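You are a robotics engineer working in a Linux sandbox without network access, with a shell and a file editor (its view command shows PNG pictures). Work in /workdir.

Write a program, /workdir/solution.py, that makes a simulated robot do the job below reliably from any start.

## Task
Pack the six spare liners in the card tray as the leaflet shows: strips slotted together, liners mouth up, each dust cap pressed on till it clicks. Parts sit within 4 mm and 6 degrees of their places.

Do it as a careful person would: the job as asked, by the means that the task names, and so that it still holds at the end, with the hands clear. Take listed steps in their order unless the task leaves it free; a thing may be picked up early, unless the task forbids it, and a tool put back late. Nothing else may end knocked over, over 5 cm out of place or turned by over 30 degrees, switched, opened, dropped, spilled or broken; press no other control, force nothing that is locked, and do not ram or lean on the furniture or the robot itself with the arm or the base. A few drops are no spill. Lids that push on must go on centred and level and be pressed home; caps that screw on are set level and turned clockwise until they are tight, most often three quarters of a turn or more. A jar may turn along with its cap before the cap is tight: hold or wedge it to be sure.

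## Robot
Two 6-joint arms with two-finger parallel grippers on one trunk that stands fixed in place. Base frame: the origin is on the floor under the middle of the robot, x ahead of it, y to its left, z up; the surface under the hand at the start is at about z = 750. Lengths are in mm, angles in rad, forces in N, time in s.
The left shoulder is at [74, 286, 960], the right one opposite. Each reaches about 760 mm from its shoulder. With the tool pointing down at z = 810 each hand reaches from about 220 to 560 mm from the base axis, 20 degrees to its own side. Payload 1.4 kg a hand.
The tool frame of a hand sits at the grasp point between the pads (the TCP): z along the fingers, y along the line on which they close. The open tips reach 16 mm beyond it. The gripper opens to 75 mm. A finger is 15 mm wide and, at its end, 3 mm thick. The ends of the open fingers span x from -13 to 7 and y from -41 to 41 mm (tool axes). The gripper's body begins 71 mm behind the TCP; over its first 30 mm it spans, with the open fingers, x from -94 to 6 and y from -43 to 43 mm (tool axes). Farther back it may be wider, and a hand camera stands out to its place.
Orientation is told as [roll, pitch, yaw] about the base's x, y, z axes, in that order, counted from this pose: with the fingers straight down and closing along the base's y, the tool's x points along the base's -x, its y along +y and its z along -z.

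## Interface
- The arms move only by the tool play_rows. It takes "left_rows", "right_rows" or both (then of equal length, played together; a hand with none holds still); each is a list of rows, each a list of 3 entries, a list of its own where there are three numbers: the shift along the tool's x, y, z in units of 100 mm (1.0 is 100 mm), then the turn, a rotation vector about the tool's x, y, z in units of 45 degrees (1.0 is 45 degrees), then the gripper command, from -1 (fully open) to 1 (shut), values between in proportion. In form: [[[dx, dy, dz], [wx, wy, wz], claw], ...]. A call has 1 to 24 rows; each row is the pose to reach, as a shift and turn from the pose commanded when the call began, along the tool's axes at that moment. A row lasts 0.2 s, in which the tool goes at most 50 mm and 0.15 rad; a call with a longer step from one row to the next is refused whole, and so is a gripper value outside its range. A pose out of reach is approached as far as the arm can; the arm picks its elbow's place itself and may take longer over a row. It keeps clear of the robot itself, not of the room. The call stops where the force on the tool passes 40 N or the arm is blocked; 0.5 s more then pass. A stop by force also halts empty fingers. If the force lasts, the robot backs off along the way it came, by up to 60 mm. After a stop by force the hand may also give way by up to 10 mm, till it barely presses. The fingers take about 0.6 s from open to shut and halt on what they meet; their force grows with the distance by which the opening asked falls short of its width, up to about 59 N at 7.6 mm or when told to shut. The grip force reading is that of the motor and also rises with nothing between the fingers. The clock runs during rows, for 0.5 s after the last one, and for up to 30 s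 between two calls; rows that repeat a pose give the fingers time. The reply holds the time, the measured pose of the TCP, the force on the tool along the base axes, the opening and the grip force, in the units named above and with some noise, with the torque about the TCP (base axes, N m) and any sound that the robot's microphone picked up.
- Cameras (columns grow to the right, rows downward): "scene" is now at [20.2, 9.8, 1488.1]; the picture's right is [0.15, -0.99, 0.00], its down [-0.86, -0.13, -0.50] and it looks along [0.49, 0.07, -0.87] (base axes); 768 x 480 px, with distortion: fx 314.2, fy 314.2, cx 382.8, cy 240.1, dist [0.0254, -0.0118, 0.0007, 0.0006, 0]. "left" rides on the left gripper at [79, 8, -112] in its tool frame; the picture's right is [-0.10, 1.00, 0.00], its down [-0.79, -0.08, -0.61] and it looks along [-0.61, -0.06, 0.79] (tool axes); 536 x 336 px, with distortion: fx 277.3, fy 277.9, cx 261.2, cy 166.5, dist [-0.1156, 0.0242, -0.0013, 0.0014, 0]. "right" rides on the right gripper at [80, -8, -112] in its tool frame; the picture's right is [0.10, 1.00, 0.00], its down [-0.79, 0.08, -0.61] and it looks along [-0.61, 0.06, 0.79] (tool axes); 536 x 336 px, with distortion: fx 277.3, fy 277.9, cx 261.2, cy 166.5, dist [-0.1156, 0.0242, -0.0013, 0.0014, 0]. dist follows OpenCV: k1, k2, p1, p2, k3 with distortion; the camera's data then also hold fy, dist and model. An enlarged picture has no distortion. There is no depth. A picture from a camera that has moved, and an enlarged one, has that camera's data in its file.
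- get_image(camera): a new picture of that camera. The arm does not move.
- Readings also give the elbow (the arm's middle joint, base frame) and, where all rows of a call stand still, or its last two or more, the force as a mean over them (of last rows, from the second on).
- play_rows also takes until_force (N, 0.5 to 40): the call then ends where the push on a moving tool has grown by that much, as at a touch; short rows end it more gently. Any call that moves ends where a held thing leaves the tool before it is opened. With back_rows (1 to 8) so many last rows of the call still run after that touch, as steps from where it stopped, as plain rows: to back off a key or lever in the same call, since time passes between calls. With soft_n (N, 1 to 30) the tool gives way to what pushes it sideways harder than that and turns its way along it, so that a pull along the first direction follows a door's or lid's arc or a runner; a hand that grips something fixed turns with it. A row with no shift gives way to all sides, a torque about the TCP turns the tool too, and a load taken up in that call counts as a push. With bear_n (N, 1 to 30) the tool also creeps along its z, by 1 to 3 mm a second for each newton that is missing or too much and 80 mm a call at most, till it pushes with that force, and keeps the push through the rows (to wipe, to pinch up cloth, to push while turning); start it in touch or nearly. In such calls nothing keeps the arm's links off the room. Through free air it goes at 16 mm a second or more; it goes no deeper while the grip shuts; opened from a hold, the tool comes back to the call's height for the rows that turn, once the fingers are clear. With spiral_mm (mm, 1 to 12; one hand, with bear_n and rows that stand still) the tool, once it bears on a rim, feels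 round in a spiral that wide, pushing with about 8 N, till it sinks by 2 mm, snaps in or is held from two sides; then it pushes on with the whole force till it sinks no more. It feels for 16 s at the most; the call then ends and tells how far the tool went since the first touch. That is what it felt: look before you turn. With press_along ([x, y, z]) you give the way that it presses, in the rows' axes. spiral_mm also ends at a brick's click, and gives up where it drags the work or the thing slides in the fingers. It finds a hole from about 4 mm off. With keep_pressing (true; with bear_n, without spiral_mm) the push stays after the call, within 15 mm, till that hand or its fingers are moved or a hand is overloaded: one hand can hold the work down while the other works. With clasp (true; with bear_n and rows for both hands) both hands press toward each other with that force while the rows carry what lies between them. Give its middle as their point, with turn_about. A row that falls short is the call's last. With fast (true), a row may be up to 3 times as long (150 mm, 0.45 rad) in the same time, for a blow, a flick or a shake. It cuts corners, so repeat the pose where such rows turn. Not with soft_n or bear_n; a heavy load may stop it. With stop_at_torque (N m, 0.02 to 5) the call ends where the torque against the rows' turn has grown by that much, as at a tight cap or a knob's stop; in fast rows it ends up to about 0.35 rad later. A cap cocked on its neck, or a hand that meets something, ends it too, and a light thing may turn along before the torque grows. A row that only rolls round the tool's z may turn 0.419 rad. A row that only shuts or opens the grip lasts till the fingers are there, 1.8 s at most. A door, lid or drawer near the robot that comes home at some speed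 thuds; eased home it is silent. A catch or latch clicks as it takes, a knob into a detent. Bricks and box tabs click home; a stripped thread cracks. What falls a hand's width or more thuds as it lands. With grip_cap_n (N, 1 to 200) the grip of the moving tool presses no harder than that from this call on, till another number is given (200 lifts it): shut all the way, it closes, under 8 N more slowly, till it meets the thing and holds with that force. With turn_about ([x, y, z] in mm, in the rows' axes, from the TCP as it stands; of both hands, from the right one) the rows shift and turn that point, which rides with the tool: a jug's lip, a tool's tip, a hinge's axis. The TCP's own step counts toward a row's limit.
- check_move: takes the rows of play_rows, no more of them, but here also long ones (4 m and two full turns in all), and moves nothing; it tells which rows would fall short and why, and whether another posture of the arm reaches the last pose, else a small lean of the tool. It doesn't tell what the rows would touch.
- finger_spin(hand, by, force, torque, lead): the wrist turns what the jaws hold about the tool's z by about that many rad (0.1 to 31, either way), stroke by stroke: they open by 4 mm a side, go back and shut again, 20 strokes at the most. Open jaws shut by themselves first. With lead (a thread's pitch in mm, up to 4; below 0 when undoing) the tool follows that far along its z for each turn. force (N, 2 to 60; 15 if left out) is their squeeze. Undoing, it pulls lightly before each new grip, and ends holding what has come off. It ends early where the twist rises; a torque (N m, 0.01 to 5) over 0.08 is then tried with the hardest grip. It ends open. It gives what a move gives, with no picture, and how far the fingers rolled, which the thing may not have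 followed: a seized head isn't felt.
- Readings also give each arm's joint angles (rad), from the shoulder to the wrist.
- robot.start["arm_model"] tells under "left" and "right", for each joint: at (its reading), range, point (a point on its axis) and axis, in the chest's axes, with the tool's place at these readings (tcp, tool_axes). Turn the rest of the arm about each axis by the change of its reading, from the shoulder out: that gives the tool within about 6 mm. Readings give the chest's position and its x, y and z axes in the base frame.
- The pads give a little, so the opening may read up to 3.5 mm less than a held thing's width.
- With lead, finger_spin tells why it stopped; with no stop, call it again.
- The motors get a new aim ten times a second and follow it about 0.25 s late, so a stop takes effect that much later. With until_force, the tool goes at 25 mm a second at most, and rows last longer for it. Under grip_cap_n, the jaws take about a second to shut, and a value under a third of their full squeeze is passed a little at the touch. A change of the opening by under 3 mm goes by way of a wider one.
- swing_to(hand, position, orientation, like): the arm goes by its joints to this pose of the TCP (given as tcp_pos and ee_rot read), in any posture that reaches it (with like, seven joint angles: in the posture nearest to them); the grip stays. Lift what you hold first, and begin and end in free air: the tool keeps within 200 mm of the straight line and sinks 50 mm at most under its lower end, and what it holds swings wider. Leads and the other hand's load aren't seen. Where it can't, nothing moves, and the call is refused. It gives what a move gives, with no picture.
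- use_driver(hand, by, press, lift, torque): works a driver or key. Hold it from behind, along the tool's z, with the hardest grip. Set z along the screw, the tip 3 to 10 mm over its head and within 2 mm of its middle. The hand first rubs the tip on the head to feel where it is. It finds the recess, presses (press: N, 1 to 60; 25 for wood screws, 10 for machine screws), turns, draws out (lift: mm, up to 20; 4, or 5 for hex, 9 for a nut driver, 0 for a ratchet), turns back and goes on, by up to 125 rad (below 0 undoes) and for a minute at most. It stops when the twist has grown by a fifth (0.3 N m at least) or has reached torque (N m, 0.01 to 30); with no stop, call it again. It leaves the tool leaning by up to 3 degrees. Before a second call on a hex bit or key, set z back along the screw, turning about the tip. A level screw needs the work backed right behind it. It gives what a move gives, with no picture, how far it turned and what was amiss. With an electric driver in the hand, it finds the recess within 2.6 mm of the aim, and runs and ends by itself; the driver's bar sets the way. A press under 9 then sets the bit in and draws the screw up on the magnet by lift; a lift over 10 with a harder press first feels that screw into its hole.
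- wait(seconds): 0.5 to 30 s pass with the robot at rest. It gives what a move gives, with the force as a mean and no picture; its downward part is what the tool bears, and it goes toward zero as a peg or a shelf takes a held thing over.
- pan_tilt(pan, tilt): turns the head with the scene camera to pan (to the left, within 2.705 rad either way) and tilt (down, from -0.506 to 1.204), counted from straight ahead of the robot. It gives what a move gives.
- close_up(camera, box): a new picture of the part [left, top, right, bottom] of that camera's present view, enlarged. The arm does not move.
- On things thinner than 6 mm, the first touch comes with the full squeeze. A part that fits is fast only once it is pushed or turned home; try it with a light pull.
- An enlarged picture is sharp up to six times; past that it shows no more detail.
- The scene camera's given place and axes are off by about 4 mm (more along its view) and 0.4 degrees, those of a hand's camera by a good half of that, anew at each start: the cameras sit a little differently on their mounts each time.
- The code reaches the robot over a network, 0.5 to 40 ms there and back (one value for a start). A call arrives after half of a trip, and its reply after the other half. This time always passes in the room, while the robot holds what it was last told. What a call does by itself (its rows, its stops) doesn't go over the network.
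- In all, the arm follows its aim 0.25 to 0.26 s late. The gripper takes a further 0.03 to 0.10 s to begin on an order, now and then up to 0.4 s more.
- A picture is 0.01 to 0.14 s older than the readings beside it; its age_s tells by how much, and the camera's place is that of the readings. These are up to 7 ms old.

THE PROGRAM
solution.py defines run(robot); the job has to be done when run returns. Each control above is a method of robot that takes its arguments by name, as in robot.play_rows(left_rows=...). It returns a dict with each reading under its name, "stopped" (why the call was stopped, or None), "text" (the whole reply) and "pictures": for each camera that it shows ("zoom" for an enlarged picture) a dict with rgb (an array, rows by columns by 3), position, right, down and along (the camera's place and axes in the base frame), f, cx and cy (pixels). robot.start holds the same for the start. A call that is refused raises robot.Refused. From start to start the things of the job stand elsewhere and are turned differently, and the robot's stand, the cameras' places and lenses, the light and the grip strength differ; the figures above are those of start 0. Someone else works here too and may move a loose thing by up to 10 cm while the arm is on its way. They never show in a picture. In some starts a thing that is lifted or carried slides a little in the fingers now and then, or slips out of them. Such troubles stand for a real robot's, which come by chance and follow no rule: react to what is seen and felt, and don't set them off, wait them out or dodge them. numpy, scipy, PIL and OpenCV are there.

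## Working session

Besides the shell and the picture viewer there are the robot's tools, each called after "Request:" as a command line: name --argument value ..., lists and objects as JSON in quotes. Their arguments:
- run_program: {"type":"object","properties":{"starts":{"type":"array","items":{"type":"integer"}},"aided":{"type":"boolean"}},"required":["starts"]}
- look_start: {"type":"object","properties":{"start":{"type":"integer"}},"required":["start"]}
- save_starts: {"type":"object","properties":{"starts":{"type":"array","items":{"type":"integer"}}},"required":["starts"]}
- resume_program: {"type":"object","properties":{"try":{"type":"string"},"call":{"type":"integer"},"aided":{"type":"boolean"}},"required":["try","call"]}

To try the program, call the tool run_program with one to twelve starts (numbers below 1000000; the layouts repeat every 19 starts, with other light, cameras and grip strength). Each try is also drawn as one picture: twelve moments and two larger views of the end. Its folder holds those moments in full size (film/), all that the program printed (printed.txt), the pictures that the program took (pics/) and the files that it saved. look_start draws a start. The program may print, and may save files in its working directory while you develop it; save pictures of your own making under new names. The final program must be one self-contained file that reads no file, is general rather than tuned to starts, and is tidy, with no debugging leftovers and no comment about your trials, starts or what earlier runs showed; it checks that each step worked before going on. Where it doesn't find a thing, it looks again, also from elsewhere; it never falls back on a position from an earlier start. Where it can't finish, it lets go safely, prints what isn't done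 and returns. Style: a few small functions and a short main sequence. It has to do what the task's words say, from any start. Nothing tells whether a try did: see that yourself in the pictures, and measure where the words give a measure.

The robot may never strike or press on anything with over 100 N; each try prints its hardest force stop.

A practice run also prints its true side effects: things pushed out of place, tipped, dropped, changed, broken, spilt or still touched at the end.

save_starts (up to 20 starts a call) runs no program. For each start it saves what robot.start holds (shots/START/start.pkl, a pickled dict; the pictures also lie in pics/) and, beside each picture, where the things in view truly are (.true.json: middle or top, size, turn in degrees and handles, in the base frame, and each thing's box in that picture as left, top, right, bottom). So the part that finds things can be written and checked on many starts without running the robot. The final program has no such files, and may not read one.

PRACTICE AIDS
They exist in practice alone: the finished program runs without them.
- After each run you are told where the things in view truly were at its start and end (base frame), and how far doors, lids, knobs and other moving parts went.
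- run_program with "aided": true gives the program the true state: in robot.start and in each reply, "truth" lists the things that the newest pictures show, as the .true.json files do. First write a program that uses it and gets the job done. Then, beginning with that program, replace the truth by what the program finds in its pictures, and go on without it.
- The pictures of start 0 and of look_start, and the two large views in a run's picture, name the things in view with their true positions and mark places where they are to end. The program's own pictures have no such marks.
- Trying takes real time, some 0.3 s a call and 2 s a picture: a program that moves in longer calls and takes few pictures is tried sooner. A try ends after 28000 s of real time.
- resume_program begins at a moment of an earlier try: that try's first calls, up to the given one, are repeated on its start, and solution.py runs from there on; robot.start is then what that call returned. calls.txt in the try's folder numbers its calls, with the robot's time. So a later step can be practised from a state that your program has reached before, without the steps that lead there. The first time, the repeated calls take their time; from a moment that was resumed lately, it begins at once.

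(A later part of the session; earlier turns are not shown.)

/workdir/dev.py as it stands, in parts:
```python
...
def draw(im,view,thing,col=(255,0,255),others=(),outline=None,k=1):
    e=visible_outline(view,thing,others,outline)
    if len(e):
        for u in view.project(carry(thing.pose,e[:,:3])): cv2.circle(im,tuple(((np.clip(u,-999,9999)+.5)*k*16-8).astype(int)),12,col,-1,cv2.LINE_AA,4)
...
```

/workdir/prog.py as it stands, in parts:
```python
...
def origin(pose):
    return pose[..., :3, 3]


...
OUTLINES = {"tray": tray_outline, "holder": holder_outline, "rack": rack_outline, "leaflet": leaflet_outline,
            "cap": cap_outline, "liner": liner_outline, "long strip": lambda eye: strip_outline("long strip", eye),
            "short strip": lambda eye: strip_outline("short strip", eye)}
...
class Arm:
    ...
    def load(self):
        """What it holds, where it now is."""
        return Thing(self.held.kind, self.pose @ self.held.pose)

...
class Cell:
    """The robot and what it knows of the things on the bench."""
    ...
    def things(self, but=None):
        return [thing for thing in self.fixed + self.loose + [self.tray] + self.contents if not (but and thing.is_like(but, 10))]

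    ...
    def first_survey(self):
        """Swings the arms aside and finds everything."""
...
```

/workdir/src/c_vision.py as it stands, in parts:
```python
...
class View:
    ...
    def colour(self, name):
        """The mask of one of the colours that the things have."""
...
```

Request:
run_program --starts '[200,201,202,203,204,205,206,207,208,209,210,211]'

```text
start 200: the program ran to its end; ended at 733 s after 286 calls; force stops 0; side effects: none; picture: runs/058_start200/film.png
truly, at the start (base frame, mm): brown card tray middle [383.0, 145.0, 777.0], turned -178.0 degrees; long card strip middle [560.0, -120.0, 789.0], turned -90.0 degrees; short card strip middle [470.0, -120.0, 789.0], turned -90.0 degrees; short card strip middle [515.0, -120.0, 789.0], turned -90.0 degrees; spare glass liner middle [386.0, 609.0, 812.0], turned -11.0 degrees; spare glass liner middle [289.0, 367.0, 812.0], turned 179.0 degrees; spare glass liner middle [432.0, 250.0, 809.0], turned 111.0 degrees; spare glass liner middle [585.0, 508.0, 813.0], turned -158.0 degrees; spare glass liner middle [322.0, 493.0, 812.0], turned 42.0 degrees; spare glass liner middle [550.0, 216.0, 779.0], turned -164.0 degrees; yellow dust cap middle [334.0, 277.0, 758.0], turned -95.0 degrees; yellow dust cap middle [372.0, -22.0, 758.0], turned 82.0 degrees; yellow dust cap middle [441.0, -4.0, 758.0], turned 150.0 degrees; yellow dust cap middle [529.0, 83.0, 758.0], turned 93.0 degrees; yellow dust cap middle [349.0, -163.0, 758.0], turned -143.0 degrees; yellow dust cap middle [343.0, -259.0, 758.0], turned -143.0 degrees
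truly, at the end (base frame, mm): brown card tray middle [383.0, 145.0, 777.0], turned -178.0 degrees; long card strip middle [560.0, -120.0, 789.0], turned -90.0 degrees; short card strip middle [470.0, -120.0, 789.0], turned -90.0 degrees; short card strip middle [515.0, -120.0, 789.0], turned -90.0 degrees; spare glass liner middle [386.0, 609.0, 812.0], turned -11.0 degrees; spare glass liner middle [289.0, 367.0, 812.0], turned 179.0 degrees; spare glass liner middle [432.0, 250.0, 809.0], turned 111.0 degrees; spare glass liner middle [585.0, 508.0, 813.0], turned -158.0 degrees; spare glass liner middle [322.0, 493.0, 812.0], turned 42.0 degrees; spare glass liner middle [550.0, 216.0, 779.0], turned -164.0 degrees; yellow dust cap middle [334.0, 277.0, 758.0], turned -95.0 degrees; yellow dust cap middle [372.0, -22.0, 758.0], turned 82.0 degrees; yellow dust cap middle [441.0, -4.0, 758.0], turned 150.0 degrees; yellow dust cap middle [529.0, 83.0, 758.0], turned 93.0 degrees; yellow dust cap middle [349.0, -163.0, 758.0], turned -143.0 degrees; yellow dust cap middle [343.0, -259.0, 758.0], turned -143.0 degrees
Setback: no further long strip is in sight.
Setback: no further long strip is in sight.
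Setback: no further long strip is in sight.
Setback: no further long strip is in sight.
Setback: no further long strip is in sight.
Giving up: no further long strip is in sight. Not done: 1 x long strip, 2 x short strip, 6 x liner, 6 x cap.

start 201: the program ran to its end; ended at 1248 s after 605 calls; force stops 0; side effects: none; picture: runs/058_start201/film.png
truly, at the start (base frame, mm): brown card tray middle [477.0, 127.0, 777.0], turned -2.0 degrees; long card strip middle [560.0, -170.0, 789.0], turned -90.0 degrees; short card strip middle [470.0, -170.0, 789.0], turned -90.0 degrees; short card strip middle [515.0, -170.0, 789.0], turned -90.0 degrees; spare glass liner middle [315.0, 305.0, 812.0], turned -115.0 degrees; spare glass liner middle [434.0, 390.0, 818.0], turned -90.0 degrees; spare glass liner middle [514.0, 590.0, 812.0], turned 98.0 degrees; spare glass liner middle [609.0, 526.0, 812.0], turned 120.0 degrees; spare glass liner middle [309.0, 192.0, 812.0], turned 130.0 degrees; spare glass liner middle [638.0, 325.0, 799.0], turned 91.0 degrees; yellow dust cap middle [490.0, -20.0, 758.0], turned 171.0 degrees; yellow dust cap middle [322.0, -256.0, 758.0], turned -133.0 degrees; yellow dust cap middle [310.0, 84.0, 758.0], turned 31.0 degrees; yellow dust cap middle [289.0, -103.0, 758.0], turned -101.0 degrees; yellow dust cap middle [424.0, -33.0, 758.0], turned -126.0 degrees; yellow dust cap middle [653.0, -194.0, 758.0], turned 150.0 degrees
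truly, at the end (base frame, mm): brown card tray middle [467.0, 122.0, 777.0], turned -3.0 degrees; long card strip middle [466.0, 122.0, 787.0], turned 177.0 degrees; short card strip middle [499.0, 120.0, 787.0], turned -93.0 degrees; short card strip middle [434.0, 124.0, 787.0], turned -93.0 degrees; spare glass liner middle [470.0, 155.0, 816.0], turned -88.0 degrees; spare glass liner middle [463.0, 90.0, 816.0], turned 170.0 degrees; spare glass liner middle [530.0, 150.0, 816.0], turned 35.0 degrees; spare glass liner middle [528.0, 87.0, 816.0], turned 56.0 degrees; spare glass liner middle [400.0, 96.0, 816.0], turned 37.0 degrees; spare glass liner middle [407.0, 160.0, 816.0], turned 41.0 degrees; yellow dust cap middle [470.0, 155.0, 877.0], turned 123.0 degrees; yellow dust cap middle [463.0, 90.0, 877.0], turned 178.0 degrees; yellow dust cap middle [407.0, 160.0, 877.0], turned 43.0 degrees; yellow dust cap middle [528.0, 87.0, 877.0], turned 0.0 degrees; yellow dust cap middle [530.0, 150.0, 877.0], turned -128.0 degrees; yellow dust cap middle [400.0, 96.0, 877.0], turned -169.0 degrees
The tray is packed.

start 202: the program ran to its end; ended at 1509 s after 754 calls; force stops 0; side effects: none; picture: runs/058_start202/film.png
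truly, at the start (base frame, mm): brown card tray middle [479.0, 26.0, 777.0], turned 82.0 degrees; long card strip middle [610.0, -270.0, 789.0], turned -90.0 degrees; short card strip middle [520.0, -270.0, 789.0], turned -90.0 degrees; short card strip middle [565.0, -270.0, 789.0], turned -90.0 degrees; spare glass liner middle [363.0, 362.0, 812.0], turned 133.0 degrees; spare glass liner middle [661.0, 121.0, 812.0], turned 179.0 degrees; spare glass liner middle [311.0, 91.0, 812.0], turned -89.0 degrees; spare glass liner middle [598.0, 472.0, 812.0], turned -88.0 degrees; spare glass liner middle [356.0, 197.0, 812.0], turned -174.0 degrees; spare glass liner middle [700.0, 255.0, 778.0], turned -89.0 degrees; yellow dust cap middle [549.0, -157.0, 758.0], turned 79.0 degrees; yellow dust cap middle [330.0, -209.0, 758.0], turned -163.0 degrees; yellow dust cap middle [440.0, -205.0, 758.0], turned -59.0 degrees; yellow dust cap middle [324.0, -41.0, 758.0], turned -35.0 degrees; yellow dust cap middle [464.0, -453.0, 758.0], turned -169.0 degrees; yellow dust cap middle [502.0, -386.0, 758.0], turned -42.0 degrees
truly, at the end (base frame, mm): brown card tray middle [463.0, 26.0, 777.0], turned 79.0 degrees; long card strip middle [463.0, 26.0, 787.0], turned -101.0 degrees; short card strip middle [469.0, 58.0, 787.0], turned 169.0 degrees; short card strip middle [457.0, -6.0, 787.0], turned 169.0 degrees; spare glass liner middle [507.0, 83.0, 816.0], turned 122.0 degrees; spare glass liner middle [483.0, -44.0, 816.0], turned 137.0 degrees; spare glass liner middle [432.0, 33.0, 816.0], turned -25.0 degrees; spare glass liner middle [495.0, 18.0, 816.0], turned -159.0 degrees; spare glass liner middle [419.0, -32.0, 816.0], turned -155.0 degrees;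 spare glass liner middle [441.0, 95.0, 816.0], turned 174.0 degrees; yellow dust cap middle [419.0, -32.0, 877.0], turned -66.0 degrees; yellow dust cap middle [441.0, 95.0, 877.0], turned 156.0 degrees; yellow dust cap middle [432.0, 33.0, 877.0], turned -69.0 degrees; yellow dust cap middle [507.0, 83.0, 877.0], turned 43.0 degrees; yellow dust cap middle [495.0, 18.0, 877.0], turned -61.0 degrees; yellow dust cap middle [483.0, -44.0, 877.0], turned 7.0 degrees
Setback: no arm can carry the next liner.
Setback: no arm can carry the next liner.
Setback: a cap is not where it was.
The tray is packed.

start 203: the program ran to its end; ended at 1088 s after 511 calls; force stops 0; side effects: none; picture: runs/058_start203/film.png
truly, at the start (base frame, mm): brown card tray middle [322.0, 21.0, 777.0], turned 174.0 degrees; long card strip middle [510.0, -220.0, 789.0], turned -90.0 degrees; short card strip middle [420.0, -220.0, 789.0], turned -90.0 degrees; short card strip middle [465.0, -220.0, 789.0], turned -90.0 degrees; spare glass liner middle [281.0, 164.0, 812.0], turned 36.0 degrees; spare glass liner middle [485.0, 542.0, 812.0], turned 121.0 degrees; spare glass liner middle [292.0, 312.0, 812.0], turned -175.0 degrees; spare glass liner middle [553.0, 312.0, 812.0], turned 104.0 degrees; spare glass liner middle [592.0, 438.0, 812.0], turned -161.0 degrees; spare glass liner middle [506.0, 115.0, 812.0], turned 149.0 degrees; yellow dust cap middle [267.0, -301.0, 758.0], turned 10.0 degrees; yellow dust cap middle [480.0, -78.0, 758.0], turned -170.0 degrees; yellow dust cap middle [386.0, -113.0, 758.0], turned 169.0 degrees; yellow dust cap middle [350.0, -415.0, 758.0], turned 166.0 degrees; yellow dust cap middle [343.0, -328.0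, 758.0], turned -4.0 degrees; yellow dust cap middle [229.0, -209.0, 758.0], turned -165.0 degrees
truly, at the end (base frame, mm): brown card tray middle [307.0, 8.0, 777.0], turned 171.0 degrees; long card strip middle [307.0, 8.0, 787.0], turned 171.0 degrees; short card strip middle [339.0, 3.0, 787.0], turned -99.0 degrees; short card strip middle [275.0, 13.0, 787.0], turned -99.0 degrees; spare glass liner middle [246.0, 51.0, 816.0], turned -17.0 degrees; spare glass liner middle [237.0, -16.0, 816.0], turned -76.0 degrees; spare glass liner middle [311.0, 42.0, 816.0], turned -154.0 degrees; spare glass liner middle [374.0, 31.0, 816.0], turned 20.0 degrees; spare glass liner middle [364.0, -33.0, 816.0], turned 146.0 degrees; spare glass liner middle [302.0, -27.0, 816.0], turned 126.0 degrees; yellow dust cap middle [246.0, 51.0, 877.0], turned -88.0 degrees; yellow dust cap middle [364.0, -33.0, 877.0], turned -134.0 degrees; yellow dust cap middle [302.0, -27.0, 877.0], turned 161.0 degrees; yellow dust cap middle [374.0, 31.0, 877.0], turned -157.0 degrees; yellow dust cap middle [311.0, 42.0, 877.0], turned 48.0 degrees; yellow dust cap middle [237.0, -16.0, 877.0], turned -174.0 degrees
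The tray is packed.

start 204: the program ran to its end; ended at 1215 s after 604 calls; force stops 0; side effects: none; picture: runs/058_start204/film.png
truly, at the start (base frame, mm): brown card tray middle [453.0, 74.0, 777.0], turned -174.0 degrees; long card strip middle [610.0, -120.0, 789.0], turned -90.0 degrees; short card strip middle [520.0, -120.0, 789.0], turned -90.0 degrees; short card strip middle [565.0, -120.0, 789.0], turned -90.0 degrees; spare glass liner middle [439.0, 212.0, 812.0], turned 9.0 degrees; spare glass liner middle [354.0, 313.0, 812.0], turned -36.0 degrees; spare glass liner middle [384.0, 441.0, 812.0], turned -91.0 degrees; spare glass liner middle [531.0, 219.0, 812.0], turned 121.0 degrees; spare glass liner middle [632.0, 543.0, 813.0], turned -137.0 degrees; yellow dust cap middle [613.0, 133.0, 758.0], turned -63.0 degrees; yellow dust cap middle [328.0, -90.0, 758.0], turned 137.0 degrees; yellow dust cap middle [545.0, -236.0, 758.0], turned 116.0 degrees; yellow dust cap middle [739.0, -128.0, 758.0], turned 147.0 degrees; yellow dust cap middle [369.0, -177.0, 758.0], turned 120.0 degrees; yellow dust cap middle [449.0, -225.0, 758.0], turned 125.0 degrees; small red jug middle [381.0, -789.0, 842.0], turned -70.0 degrees
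truly, at the end (base frame, mm): brown card tray middle [461.0, 71.0, 777.0], turned -173.0 degrees; long card strip middle [462.0, 70.0, 787.0], turned -173.0 degrees; short card strip middle [494.0, 75.0, 787.0], turned -83.0 degrees; short card strip middle [429.0, 67.0, 787.0], turned -83.0 degrees; spare glass liner middle [530.0, 48.0, 816.0], turned 14.0 degrees; spare glass liner middle [457.0, 104.0, 816.0], turned 61.0 degrees; spare glass liner middle [391.0, 97.0, 816.0], turned -104.0 degrees; spare glass liner middle [398.0, 30.0, 816.0], turned -115.0 degrees; spare glass liner middle [522.0, 113.0, 816.0], turned 148.0 degrees; spare glass liner middle [468.0, 39.0, 816.0], turned 156.0 degrees; yellow dust cap middle [391.0, 97.0, 877.0], turned -145.0 degrees; yellow dust cap middle [522.0, 113.0, 877.0], turned -127.0 degrees; yellow dust cap middle [457.0, 104.0, 877.0], turned 95.0 degrees; yellow dust cap middle [398.0, 30.0, 877.0], turned 161.0 degrees; yellow dust cap middle [530.0, 48.0, 877.0], turned -144.0 degrees; yellow dust cap middle [468.0, 39.0, 877.0], turned -108.0 degrees
Setback: the left arm stopped in row 8 (left hand): the held thing left the tool; the commanded pose is now the measured one.
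The tray is packed.

start 205: the program ran to its end; ended at 1474 s after 716 calls; force stops 0; side effects: none; picture: runs/058_start205/film.png
truly, at the start (base frame, mm): brown card tray middle [445.0, 110.0, 777.0], turned -90.0 degrees; long card strip middle [560.0, -170.0, 789.0], turned -90.0 degrees; short card strip middle [470.0, -170.0, 789.0], turned -90.0 degrees; short card strip middle [515.0, -170.0, 789.0], turned -90.0 degrees; spare glass liner middle [441.0, 617.0, 812.0], turned 8.0 degrees; spare glass liner middle [608.0, 251.0, 812.0], turned 74.0 degrees; spare glass liner middle [301.0, 268.0, 779.0], turned 90.0 degrees; spare glass liner middle [320.0, 406.0, 812.0], turned -85.0 degrees; spare glass liner middle [698.0, 392.0, 812.0], turned -107.0 degrees; yellow dust cap middle [421.0, -64.0, 758.0], turned -119.0 degrees; yellow dust cap middle [319.0, -181.0, 758.0], turned 160.0 degrees; yellow dust cap middle [315.0, -30.0, 758.0], turned 71.0 degrees; yellow dust cap middle [357.0, -294.0, 758.0], turned -3.0 degrees; yellow dust cap middle [573.0, 19.0, 758.0], turned 57.0 degrees; yellow dust cap middle [271.0, 158.0, 758.0], turned 105.0 degrees
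truly, at the end (base frame, mm): brown card tray middle [432.0, 109.0, 777.0], turned -90.0 degrees; long card strip middle [432.0, 109.0, 787.0], turned -90.0 degrees; short card strip middle [432.0, 142.0, 787.0], turned -180.0 degrees; short card strip middle [432.0, 77.0, 787.0], turned -180.0 degrees; spare glass liner middle [396.0, 46.0, 816.0], turned -142.0 degrees; spare glass liner middle [463.0, 109.0, 816.0], turned 30.0 degrees; spare glass liner middle [398.0, 173.0, 816.0], turned -131.0 degrees; spare glass liner middle [462.0, 173.0, 816.0], turned -43.0 degrees; spare glass liner middle [400.0, 108.0, 816.0], turned -101.0 degrees; spare glass liner middle [463.0, 47.0, 816.0], turned -180.0 degrees; yellow dust cap middle [463.0, 109.0, 877.0], turned 163.0 degrees; yellow dust cap middle [400.0, 108.0, 877.0], turned -140.0 degrees; yellow dust cap middle [398.0, 173.0, 877.0], turned 101.0 degrees; yellow dust cap middle [463.0, 47.0, 877.0], turned -46.0 degrees; yellow dust cap middle [396.0, 46.0, 877.0], turned 131.0 degrees; yellow dust cap middle [462.0, 173.0, 877.0], turned 151.0 degrees
Setback: the tray is not where it was.
The tray is packed.

start 206: the program ran to its end; ended at 1305 s after 621 calls; force stops 0; side effects: none; picture: runs/058_start206/film.png
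truly, at the start (base frame, mm): brown card tray middle [439.0, -92.0, 777.0], turned 2.0 degrees; long card strip middle [560.0, -320.0, 789.0], turned -90.0 degrees; short card strip middle [470.0, -320.0, 789.0], turned -90.0 degrees; short card strip middle [515.0, -320.0, 789.0], turned -90.0 degrees; spare glass liner middle [603.0, 73.0, 812.0], turned -85.0 degrees; spare glass liner middle [454.0, 408.0, 812.0], turned 170.0 degrees; spare glass liner middle [304.0, 185.0, 812.0], turned -159.0 degrees; spare glass liner middle [621.0, 354.0, 812.0], turned -67.0 degrees; spare glass liner middle [317.0, 338.0, 812.0], turned -46.0 degrees; spare glass liner middle [455.0, 36.0, 812.0], turned -161.0 degrees; yellow dust cap middle [481.0, -463.0, 758.0], turned -143.0 degrees; yellow dust cap middle [331.0, -210.0, 758.0], turned -91.0 degrees; yellow dust cap middle [267.0, -177.0, 758.0], turned 53.0 degrees; yellow dust cap middle [305.0, 64.0, 758.0], turned -24.0 degrees; yellow dust cap middle [291.0, -69.0, 758.0], turned 17.0 degrees; yellow dust cap middle [347.0, -498.0, 758.0], turned -146.0 degrees
truly, at the end (base frame, mm): brown card tray middle [419.0, -85.0, 777.0], turned 0.0 degrees; long card strip middle [419.0, -85.0, 787.0], turned 0.0 degrees; short card strip middle [451.0, -85.0, 787.0], turned 90.0 degrees; short card strip middle [386.0, -85.0, 787.0], turned 90.0 degrees; spare glass liner middle [482.0, -52.0, 816.0], turned -116.0 degrees; spare glass liner middle [352.0, -50.0, 816.0], turned 162.0 degrees; spare glass liner middle [354.0, -115.0, 816.0], turned 36.0 degrees; spare glass liner middle [481.0, -116.0, 816.0], turned -154.0 degrees; spare glass liner middle [419.0, -52.0, 816.0], turned -32.0 degrees; spare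 glass liner middle [419.0, -116.0, 816.0], turned 125.0 degrees; yellow dust cap middle [419.0, -52.0, 877.0], turned 172.0 degrees; yellow dust cap middle [482.0, -52.0, 877.0], turned -1.0 degrees; yellow dust cap middle [354.0, -115.0, 877.0], turned -82.0 degrees; yellow dust cap middle [419.0, -116.0, 877.0], turned -70.0 degrees; yellow dust cap middle [481.0, -116.0, 877.0], turned -133.0 degrees; yellow dust cap middle [352.0, -50.0, 877.0], turned 34.0 degrees
Setback: the left arm stopped in row 9 (left hand): the held thing left the tool; the commanded pose is now the measured one.
The tray is packed.

start 207: the program ran to its end; ended at 1273 s after 622 calls; force stops 0; side effects: none; picture: runs/058_start207/film.png
truly, at the start (base frame, mm): brown card tray middle [493.0, 74.0, 777.0], turned -15.0 degrees; long card strip middle [560.0, -220.0, 789.0], turned -90.0 degrees; short card strip middle [470.0, -220.0, 789.0], turned -90.0 degrees; short card strip middle [515.0, -220.0, 789.0], turned -90.0 degrees; spare glass liner middle [312.0, 150.0, 812.0], turned 129.0 degrees; spare glass liner middle [323.0, 328.0, 812.0], turned 49.0 degrees; spare glass liner middle [609.0, 487.0, 812.0], turned 29.0 degrees; spare glass liner middle [641.0, 387.0, 812.0], turned -5.0 degrees; spare glass liner middle [504.0, 564.0, 779.0], turned 178.0 degrees; spare glass liner middle [516.0, 258.0, 818.0], turned -90.0 degrees; yellow dust cap middle [348.0, -276.0, 758.0], turned 91.0 degrees; yellow dust cap middle [394.0, -58.0, 758.0], turned 177.0 degrees; yellow dust cap middle [282.0, 68.0, 758.0], turned -8.0 degrees; yellow dust cap middle [378.0, -376.0, 758.0], turned 152.0 degrees; yellow dust cap middle [635.0, -112.0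, 758.0], turned 57.0 degrees; yellow dust cap middle [473.0, -77.0, 758.0], turned -35.0 degrees
truly, at the end (base frame, mm): brown card tray middle [479.0, 70.0, 777.0], turned -18.0 degrees; long card strip middle [479.0, 70.0, 787.0], turned 162.0 degrees; short card strip middle [510.0, 60.0, 787.0], turned -108.0 degrees; short card strip middle [448.0, 80.0, 787.0], turned -108.0 degrees; spare glass liner middle [407.0, 61.0, 816.0], turned 22.0 degrees; spare glass liner middle [487.0, 99.0, 816.0], turned 48.0 degrees; spare glass liner middle [551.0, 80.0, 816.0], turned -47.0 degrees; spare glass liner middle [528.0, 18.0, 816.0], turned -81.0 degrees; spare glass liner middle [426.0, 122.0, 816.0], turned -7.0 degrees; spare glass liner middle [468.0, 40.0, 816.0], turned -166.0 degrees; yellow dust cap middle [468.0, 40.0, 877.0], turned 43.0 degrees; yellow dust cap middle [487.0, 99.0, 877.0], turned -126.0 degrees; yellow dust cap middle [551.0, 80.0, 877.0], turned 63.0 degrees; yellow dust cap middle [407.0, 61.0, 877.0], turned -105.0 degrees; yellow dust cap middle [426.0, 122.0, 877.0], turned 55.0 degrees; yellow dust cap middle [528.0, 18.0, 877.0], turned -53.0 degrees
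The tray is packed.

start 208: the program ran to its end; ended at 1397 s after 699 calls; force stops 0; side effects: none; picture: runs/058_start208/film.png
truly, at the start (base frame, mm): brown card tray middle [516.0, 82.0, 777.0], turned -135.0 degrees; long card strip middle [610.0, -220.0, 789.0], turned -90.0 degrees; short card strip middle [520.0, -220.0, 789.0], turned -90.0 degrees; short card strip middle [565.0, -220.0, 789.0], turned -90.0 degrees; spare glass liner middle [529.0, 546.0, 812.0], turned -72.0 degrees; spare glass liner middle [484.0, 258.0, 818.0], turned -90.0 degrees; spare glass liner middle [357.0, 416.0, 779.0], turned 84.0 degrees; spare glass liner middle [338.0, 182.0, 812.0], turned -170.0 degrees; spare glass liner middle [344.0, 344.0, 812.0], turned -8.0 degrees; yellow dust cap middle [305.0, -165.0, 758.0], turned 161.0 degrees; yellow dust cap middle [406.0, -142.0, 758.0], turned -45.0 degrees; yellow dust cap middle [523.0, -80.0, 758.0], turned -87.0 degrees; yellow dust cap middle [327.0, -31.0, 758.0], turned -99.0 degrees; yellow dust cap middle [364.0, -245.0, 758.0], turned 95.0 degrees; yellow dust cap middle [353.0, 65.0, 758.0], turned -173.0 degrees
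truly, at the end (base frame, mm): brown card tray middle [507.0, 85.0, 777.0], turned -130.0 degrees; long card strip middle [507.0, 84.0, 787.0], turned -130.0 degrees; short card strip middle [528.0, 109.0, 787.0], turned 140.0 degrees; short card strip middle [486.0, 60.0, 787.0], turned 140.0 degrees; spare glass liner middle [571.0, 114.0, 816.0], turned -127.0 degrees; spare glass liner middle [492.0, 15.0, 816.0], turned -61.0 degrees; spare glass liner middle [532.0, 62.0, 816.0], turned -86.0 degrees; spare glass liner middle [439.0, 57.0, 816.0], turned 167.0 degrees; spare glass liner middle [482.0, 105.0, 816.0], turned -77.0 degrees; spare glass liner middle [523.0, 154.0, 816.0], turned 55.0 degrees; yellow dust cap middle [482.0, 105.0, 877.0], turned 106.0 degrees; yellow dust cap middle [571.0, 114.0, 877.0], turned -25.0 degrees; yellow dust cap middle [439.0, 57.0, 877.0], turned -158.0 degrees; yellow dust cap middle [523.0, 154.0, 877.0], turned -50.0 degrees; yellow dust cap middle [492.0, 15.0, 877.0], turned -155.0 degrees; yellow dust cap middle [532.0, 62.0, 877.0], turned -139.0 degrees
The tray is packed.

start 209: the program ran to its end; ended at 1041 s after 513 calls; force stops 0; side effects: none; picture: runs/058_start209/film.png
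truly, at the start (base frame, mm): brown card tray middle [430.0, -77.0, 777.0], turned -62.0 degrees; long card strip middle [560.0, -320.0, 789.0], turned -90.0 degrees; short card strip middle [470.0, -320.0, 789.0], turned -90.0 degrees; short card strip middle [515.0, -320.0, 789.0], turned -90.0 degrees; spare glass liner middle [683.0, 171.0, 812.0], turned 131.0 degrees; spare glass liner middle [544.0, 430.0, 812.0], turned -168.0 degrees; spare glass liner middle [360.0, 129.0, 812.0], turned 77.0 degrees; spare glass liner middle [618.0, 257.0, 812.0], turned -85.0 degrees; spare glass liner middle [359.0, 420.0, 812.0], turned -69.0 degrees; spare glass liner middle [327.0, 286.0, 812.0], turned -132.0 degrees; yellow dust cap middle [520.0, -475.0, 758.0], turned 81.0 degrees; yellow dust cap middle [616.0, -356.0, 758.0], turned -84.0 degrees; yellow dust cap middle [624.0, -239.0, 758.0], turned 176.0 degrees; yellow dust cap middle [319.0, -395.0, 758.0], turned -61.0 degrees; yellow dust cap middle [334.0, -307.0, 758.0], turned -24.0 degrees; yellow dust cap middle [259.0, -210.0, 758.0], turned -65.0 degrees
truly, at the end (base frame, mm): brown card tray middle [407.0, -93.0, 777.0], turned -64.0 degrees; long card strip middle [407.0, -93.0, 787.0], turned 116.0 degrees; short card strip middle [393.0, -64.0, 787.0], turned -154.0 degrees; short card strip middle [421.0, -122.0, 787.0], turned 26.0 degrees; spare glass liner middle [464.0, -139.0, 816.0], turned 91.0 degrees; spare glass liner middle [376.0, -106.0, 816.0], turned 24.0 degrees; spare glass liner middle [404.0, -165.0, 816.0], turned -47.0 degrees; spare glass liner middle [434.0, -79.0, 816.0], turned -103.0 degrees; spare glass liner middle [406.0, -20.0, 816.0], turned -141.0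 degrees; spare glass liner middle [351.0, -50.0, 816.0], turned 179.0 degrees; yellow dust cap middle [351.0, -50.0, 877.0], turned 64.0 degrees; yellow dust cap middle [376.0, -106.0, 877.0], turned -57.0 degrees; yellow dust cap middle [404.0, -165.0, 877.0], turned -158.0 degrees; yellow dust cap middle [406.0, -20.0, 877.0], turned 10.0 degrees; yellow dust cap middle [464.0, -139.0, 877.0], turned 17.0 degrees; yellow dust cap middle [434.0, -79.0, 877.0], turned 36.0 degrees
The tray is packed.

start 210: the program ran to its end; ended at 1494 s after 738 calls; force stops 0; side effects: none; picture: runs/058_start210/film.png
truly, at the start (base frame, mm): brown card tray middle [491.0, 127.0, 777.0], turned -94.0 degrees; long card strip middle [610.0, -170.0, 789.0], turned -90.0 degrees; short card strip middle [520.0, -170.0, 789.0], turned -90.0 degrees; short card strip middle [565.0, -170.0, 789.0], turned -90.0 degrees; spare glass liner middle [334.0, 475.0, 812.0], turned -110.0 degrees; spare glass liner middle [350.0, 207.0, 812.0], turned 101.0 degrees; spare glass liner middle [625.0, 174.0, 812.0], turned 31.0 degrees; spare glass liner middle [481.0, 581.0, 812.0], turned 33.0 degrees; spare glass liner middle [681.0, 335.0, 812.0], turned -14.0 degrees; spare glass liner middle [383.0, 329.0, 812.0], turned -143.0 degrees; yellow dust cap middle [556.0, -36.0, 758.0], turned 6.0 degrees; yellow dust cap middle [350.0, 115.0, 758.0], turned 0.0 degrees; yellow dust cap middle [438.0, -349.0, 758.0], turned 0.0 degrees; yellow dust cap middle [617.0, 94.0, 758.0], turned 173.0 degrees; yellow dust cap middle [332.0, -188.0, 758.0], turned -33.0 degrees; yellow dust cap middle [351.0, -62.0, 758.0], turned -65.0 degrees
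truly, at the end (base frame, mm): brown card tray middle [479.0, 121.0, 777.0], turned -96.0 degrees; long card strip middle [478.0, 121.0, 787.0], turned -96.0 degrees; short card strip middle [482.0, 153.0, 787.0], turned 174.0 degrees; short card strip middle [475.0, 89.0, 787.0], turned 174.0 degrees; spare glass liner middle [450.0, 190.0, 816.0], turned 109.0 degrees; spare glass liner middle [445.0, 127.0, 816.0], turned -8.0 degrees; spare glass liner middle [515.0, 184.0, 816.0], turned -64.0 degrees; spare glass liner middle [512.0, 118.0, 816.0], turned -58.0 degrees; spare glass liner middle [503.0, 51.0, 816.0], turned 6.0 degrees; spare glass liner middle [437.0, 59.0, 816.0], turned 143.0 degrees; yellow dust cap middle [445.0, 127.0, 877.0], turned -29.0 degrees; yellow dust cap middle [450.0, 190.0, 877.0], turned -141.0 degrees; yellow dust cap middle [437.0, 59.0, 877.0], turned 8.0 degrees; yellow dust cap middle [503.0, 51.0, 877.0], turned 90.0 degrees; yellow dust cap middle [512.0, 118.0, 877.0], turned 125.0 degrees; yellow dust cap middle [515.0, 184.0, 877.0], turned -56.0 degrees
Setback: a cap is not where it was.
The tray is packed.

start 211: the program ran to its end; ended at 1323 s after 647 calls; force stops 0; side effects: none; picture: runs/058_start211/film.png
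truly, at the start (base frame, mm): brown card tray middle [544.0, 88.0, 777.0], turned -100.0 degrees; long card strip middle [610.0, -170.0, 789.0], turned -90.0 degrees; short card strip middle [520.0, -170.0, 789.0], turned -90.0 degrees; short card strip middle [565.0, -170.0, 789.0], turned -90.0 degrees; spare glass liner middle [337.0, 311.0, 812.0], turned -23.0 degrees; spare glass liner middle [633.0, 370.0, 813.0], turned -150.0 degrees; spare glass liner middle [368.0, 141.0, 812.0], turned -41.0 degrees; spare glass liner middle [532.0, 546.0, 813.0], turned 129.0 degrees; spare glass liner middle [367.0, 413.0, 812.0], turned -169.0 degrees; spare glass liner middle [375.0, 225.0, 778.0], turned -84.0 degrees; yellow dust cap middle [352.0, 0.0, 758.0], turned -156.0 degrees; yellow dust cap middle [368.0, -231.0, 758.0], turned 160.0 degrees; yellow dust cap middle [363.0, -74.0, 758.0], turned -167.0 degrees; yellow dust cap middle [506.0, -284.0, 758.0], turned -28.0 degrees; yellow dust cap middle [688.0, -217.0, 758.0], turned -164.0 degrees; yellow dust cap middle [305.0, -152.0, 758.0], turned 83.0 degrees
truly, at the end (base frame, mm): brown card tray middle [524.0, 89.0, 777.0], turned -101.0 degrees; long card strip middle [524.0, 89.0, 787.0], turned -101.0 degrees; short card strip middle [530.0, 121.0, 787.0], turned 169.0 degrees; short card strip middle [518.0, 57.0, 787.0], turned 169.0 degrees; spare glass liner middle [491.0, 94.0, 816.0], turned -153.0 degrees; spare glass liner middle [543.0, 21.0, 816.0], turned -177.0 degrees; spare glass liner middle [478.0, 29.0, 816.0], turned -81.0 degrees; spare glass liner middle [557.0, 84.0, 816.0], turned 2.0 degrees; spare glass liner middle [568.0, 144.0, 816.0], turned 55.0 degrees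; spare glass liner middle [503.0, 159.0, 816.0], turned -146.0 degrees; yellow dust cap middle [503.0, 159.0, 877.0], turned -92.0 degrees; yellow dust cap middle [491.0, 94.0, 877.0], turned -106.0 degrees; yellow dust cap middle [568.0, 144.0, 877.0], turned -147.0 degrees; yellow dust cap middle [478.0, 29.0, 877.0], turned 96.0 degrees; yellow dust cap middle [543.0, 21.0, 877.0], turned -145.0 degrees; yellow dust cap middle [557.0, 84.0, 877.0], turned -168.0 degrees
The tray is packed.
```

```bash
cd /workdir && ls runs/058_start200 runs/058_start200/pics | head -36 | tr '\n' ' '; head -14 runs/058_start200/calls.txt | tr '\n' ';'; sed -n 1,110p src/d_survey.py
```

```text
runs/058_start200: calls.txt film film.png pics printed.txt solution.py  runs/058_start200/pics: 000_left.json 000_left.png 000_right.json 000_right.png 000_scene.json 000_scene.png 008_scene.json 008_scene.png 009_zoom.json 009_zoom.png 010_zoom.json 010_zoom.png 011_zoom.json 011_zoom.png 012_zoom.json 012_zoom.png 013_zoom.json 013_zoom.png 014_zoom.json 014_zoom.png 015_zoom.json 015_zoom.png 019_zoom.json 019_zoom.png 023_zoom.json 023_zoom.png 027_zoom.json 1 3.4 s play_rows;2 6.5 s play_rows;3 10.7 s play_rows;4 14.6 s play_rows;5 15.8 s pan_tilt;6 15.8 s get_image;7 15.8 s close_up;8 15.9 s close_up;9 15.9 s close_up;10 15.9 s close_up;11 16.0 s close_up;12 16.0 s close_up;13 17.9 s close_up;14 46.4 s play_rows;

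# ---------------------------------------------------------------- finding things in a wide view

FLAT = spread(8, 8, 3, 0.3, 0.3, 4)
# For each large thing: its colour, the height at which it has it, and the ways it may be turned.
FIXTURES = {"tray": ("brown", 40, turn(Z, np.arange(0, 180, 5) * DEG)),
            "holder": ("brown", 50, turn(Z, np.arange(-120, -59, 5) * DEG)),
            "rack": ("blue", 25, turn(Z, np.arange(60, 121, 5) * DEG)),
            "leaflet": ("grey", 0, turn(Z, np.arange(-30, 31, 3) * DEG) @ turn(Y, 30 * DEG))}


def camera_pose(picture):
    pose = shift(picture["position"])
    pose[:3, :3] = Rotation.from_matrix(np.array([picture[k] for k in ("right", "down", "along")]).T).as_matrix()
    return pose


def mosaic(tiles):
    """Joins enlarged pictures of one camera into a single picture."""
    focal = min(tile["f"] for tile in tiles)
    spans = [(np.array([[0, 0], tile["rgb"].shape[1::-1]]) - [tile["cx"], tile["cy"]]) * focal / tile["f"] for tile in tiles]
    low, high = np.min(spans, (0, 1)), np.max(spans, (0, 1))
    rgb = np.zeros((int(high[1] - low[1]), int(high[0] - low[0]), 3), np.uint8)
    for tile, span in zip(tiles, spans):
        warp = np.c_[np.eye(2) * focal / tile["f"], span[0] - low]
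        cv2.warpAffine(np.ascontiguousarray(tile["rgb"]), warp, rgb.shape[1::-1], rgb, cv2.INTER_CUBIC, cv2.BORDER_TRANSPARENT)
    return {"rgb": rgb, "f": focal, "cx": -low[0], "cy": -low[1]}


def blobs(mask, least):
    """The pixels of each connected patch of a mask, the largest first."""
    _, labels, stats, _ = cv2.connectedComponentsWithStats(mask.astype(np.uint8))
    large = [i for i in np.argsort(-stats[:, cv2.CC_STAT_AREA]) if i and stats[i, cv2.CC_STAT_AREA] >= least]
    return [np.argwhere(labels == i)[:, ::-1] for i in large]


def opened(mask, size):
    return cv2.morphologyEx(mask, cv2.MORPH_OPEN, cv2.getStructuringElement(cv2.MORPH_ELLIPSE, (size, size)))


def bench_points(height, step):
    """A grid of points over all that the arms can reach."""
    return np.stack(np.meshgrid(np.arange(180, 820, step), np.arange(-620, 740, step), [height], indexing="ij"), -1)[:, :, 0]


def within_reach(points):
    return (points[..., 0] > 180) & (points[..., 1] > -560) & (np.hypot(points[..., 0] - 60, np.abs(points[..., 1]) - 300) < 780)


def find_bench(view):
    """The edges of the bench's green top, each as its outward normal and offset."""
    patches = blobs(opened(view.colour("green"), 9), 400)
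    if not patches:
        raise Trouble("the bench is not in sight")
    return ConvexHull(view.on_plane(cv2.convexHull(patches[0])[:, 0], BENCH)[:, :2]).equations


def find_fixture(view, kind):
    """The best match for a large thing's outline among the places that have its colour."""
    colour, height, stances = FIXTURES[kind]
    points = bench_points(BENCH + height, 7.0)
    share = cv2.blur(sample(view.colour(colour), view.project(points)), (13, 13))
    places = points[share > 0.3 * share.max()] - Z * height
    matches = []
    for stance in stances:
        edges = OUTLINES[kind](carry(inverse(stance), view.eye - places.mean(0)))
        poses = shift(places) @ stance
        cost = np.minimum(view.edge_gaps(*drawn(view, poses, edges[::len(edges) // 60])), 9).mean(1)
        matches += [(cost[i], poses[i]) for i in np.argsort(cost)[:2]]
    matches.sort(key=lambda match: match[0])
    best = max((Fit(view, Thing(kind, pose), FLAT) for _, pose in matches[:4]), key=lambda fit: fit.count)
    note("fixture", kind, best.support, best.count)
    if best.support < (0.55 if kind == "tray" else 0.4):
        raise Trouble(f"the {kind} is not in sight")
    best.pose[:3, 3] = view.on_plane(view.project(origin(best.pose)), BENCH)
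    return Thing(kind, best.pose)


def find_caps(view, known):
    """The caps on the bench, also those that are partly hidden."""
    mask = view.colour("yellow") * (1 - view.covered([thing for thing in known if thing.kind in ("leaflet", "liner", "cap")], 1))
    yellow, caps = view.yellowness(), []
    for pixels in blobs(opened(mask, 5), 100)[:12]:
        places = view.on_plane(pixels, BENCH + 0.8 * CAP_HEIGHT)
        for _ in range(3):
            places = places[np.all([cap.distance(places) > 7 for cap in caps] + [within_reach(places)], 0)]
            if len(places) < 100:
                break
            outermost = places[length(places - places.mean(0)).argmax()]
            guess = levelled(shift(places[length(places - outermost) < 48].mean(0)), BENCH)
            ray = np.r_[unit(origin(guess) - view.eye), 0, 0, 0]
            fit = Fit(yellow, Thing("cap", guess), spread(7, 7, 0.5, 0.1, 0.1, 0) + np.outer(ray, ray) * 15 ** 2, known, cap_silhouette)
            if fit.support < 0.7 or fit.count < 16 or any(cap.distance(origin(fit.pose)) < 12 for cap in caps):
                break
            caps.append(Thing("cap", shift(view.on_plane(view.project(origin(fit.pose)), BENCH))))
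    return caps


def strangeness(view, known):
    """For each pixel: -1 on the bare bench, 1 where something unknown hides it, 0 where it is not to be seen."""
    green, bench = view.colour("green"), 0 * view.blind
    patches = blobs(opened(green, 9), 400)
    if patches:
        cv2.fillConvexPoly(bench, cv2.convexHull(np.vstack(patches)), 1)
    return ((1 - green) * bench * (1 - view.covered(known, 3)) - green).astype(np.float32)


def liner_match(view, strange, poses):
    """How well liners at these poses explain a view. They are mirrors: only what reflects no bench stands out from it."""
```

```bash
cd /workdir && cat runs/058_start200/pics/009_zoom.json | head -c 600; echo; grep -n -A22 'def colour' src/c_vision.py | head -40; cat > replay.py <<'EOF'
"""replays the first survey of a run from its saved pictures"""
from harness import *
import json,glob,types
def picture(f):
    j=json.load(open(f[:-3]+'json')); j['rgb']=cv2.imread(f)[...,::-1].copy(); return j
def replay(run,tweak=None):
    files=sorted(glob.glob(f'/workdir/runs/{run}/pics/*.png'))[3:11]; P=[picture(f) for f in files]
    if tweak:
        for p in P: p['rgb']=tweak(p['rgb'])
    it=iter(P)
    robot=types.SimpleNamespace(Refused=KeyError,start=pickle.load(open('/workdir/shots/0/start.pkl','rb')),pan_tilt=lambda **k:0,get_image=lambda **k:{'pictures':{'scene':next(it)}},close_up=lambda **k:{'pictures':{'zoom':next(it)}})
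    cell=Cell(robot)
    for a in cell.arms: a.joints=a.parked; a.follow=lambda *a:0
    out={}
    def note(tag,*a):
        if tag=='stock': out['view']=a[0]
        if tag=='fixture': out[a[0]]=a[1:]
    prog.note=note; cell.first_survey(); return cell,out
EOF
cat > t.py <<'EOF'
from replay import *
cell,o=replay('058_start200'); v=o.pop('view'); print(o)
for t in cell.things(): print(t.kind,origin(t.pose).round(),end='; ')
im=v.rgb[...,::-1].copy()
for t in cell.things():
    if t.kind in OUTLINES: draw(im,v,t)
cv2.imwrite('v/m3.png',np.vstack([cv2.resize(im,None,fx=.7,fy=.7),cv2.resize(np.dstack([v.colour(c)*255 for c in ('blue','green','brown')]).astype(np.uint8),None,fx=.7,fy=.7)]))
EOF
python3 t.py 2>&1 | tail -8
```

```text
{"position": [27.0, 8.8, 1495.4], "right": [0.1197, -0.9928, 0.0], "down": [-0.8066, -0.0973, -0.583], "along": [0.5788, 0.0698, -0.8125], "f": 1015.4, "cx": 930.3, "cy": 346.4, "age_s": 0.036}
48:    def colour(self, name):
49-        """The mask of one of the colours that the things have."""
50-        r, g, b = np.moveaxis(self.smooth + 6, -1, 0)
51-        tests = {"green": lambda: (g > 1.16 * r) & (g > 0.93 * b),
52-                 "blue": lambda: (b > 1.5 * r) & (b > 1.2 * g),
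53-                 "yellow": lambda: (g > 2.1 * b) & (r > g) & (r > 50),
54-                 "brown": lambda: (r > 1.12 * g) & (r > 1.35 * b) & (g < 2.1 * b),
55-                 "grey": lambda: (np.maximum(r, b) < 1.3 * g) & (g < 1.16 * r) & (g < 1.3 * b)}
56-        return tests[name]().astype(np.float32)
57-
58-    def yellowness(self):
59-        """The same view, showing only how yellow each pixel is."""
60-        r, g, b = np.moveaxis(cv2.GaussianBlur((self.rgb / np.float32(255)) ** 2.2, (0, 0), 1.0), -1, 0)
61-        view = copy.copy(self)
62-        view.smooth, view._edge_maps = np.dstack([700 * np.maximum(np.minimum(r, g) - 2 * b, 0)] * 3), None
63-        return view
64-
65-    def covered(self, things, margin):
66-        """The mask of the pixels that show these things or the robot."""
67-        mask = self.blind.copy()
68-        for thing in things:
69-            hull = thing.hull(margin)
70-            if ((hull - self.eye) @ self.pose[:3, 2]).min() > 10:
{'tray': (0.8984771573604061, 354), 'holder': (0.5801526717557252, 304), 'rack': (0.9305555555555556, 268), 'leaflet': (1.0, 169)}
trunk [  0.   0. 750.]; clutter [ 800. -560.  750.]; holder [750. -59. 750.]; rack [472. 447. 750.]; leaflet [659.  54. 750.]; liner [381. 616. 750.]; liner [318. 499. 750.]; liner [582. 515. 750.]; liner [286. 372. 750.]; cap [ 341. -254.  750.]; cap [ 347. -158.  750.]; cap [330. 282. 750.]; cap [369. -17. 750.]; cap [438.   2. 750.]; cap [526.  89. 750.]; liner [479. -58. 778.]; liner [ 814. -339.  778.]; tray [379. 150. 750.]; 
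```

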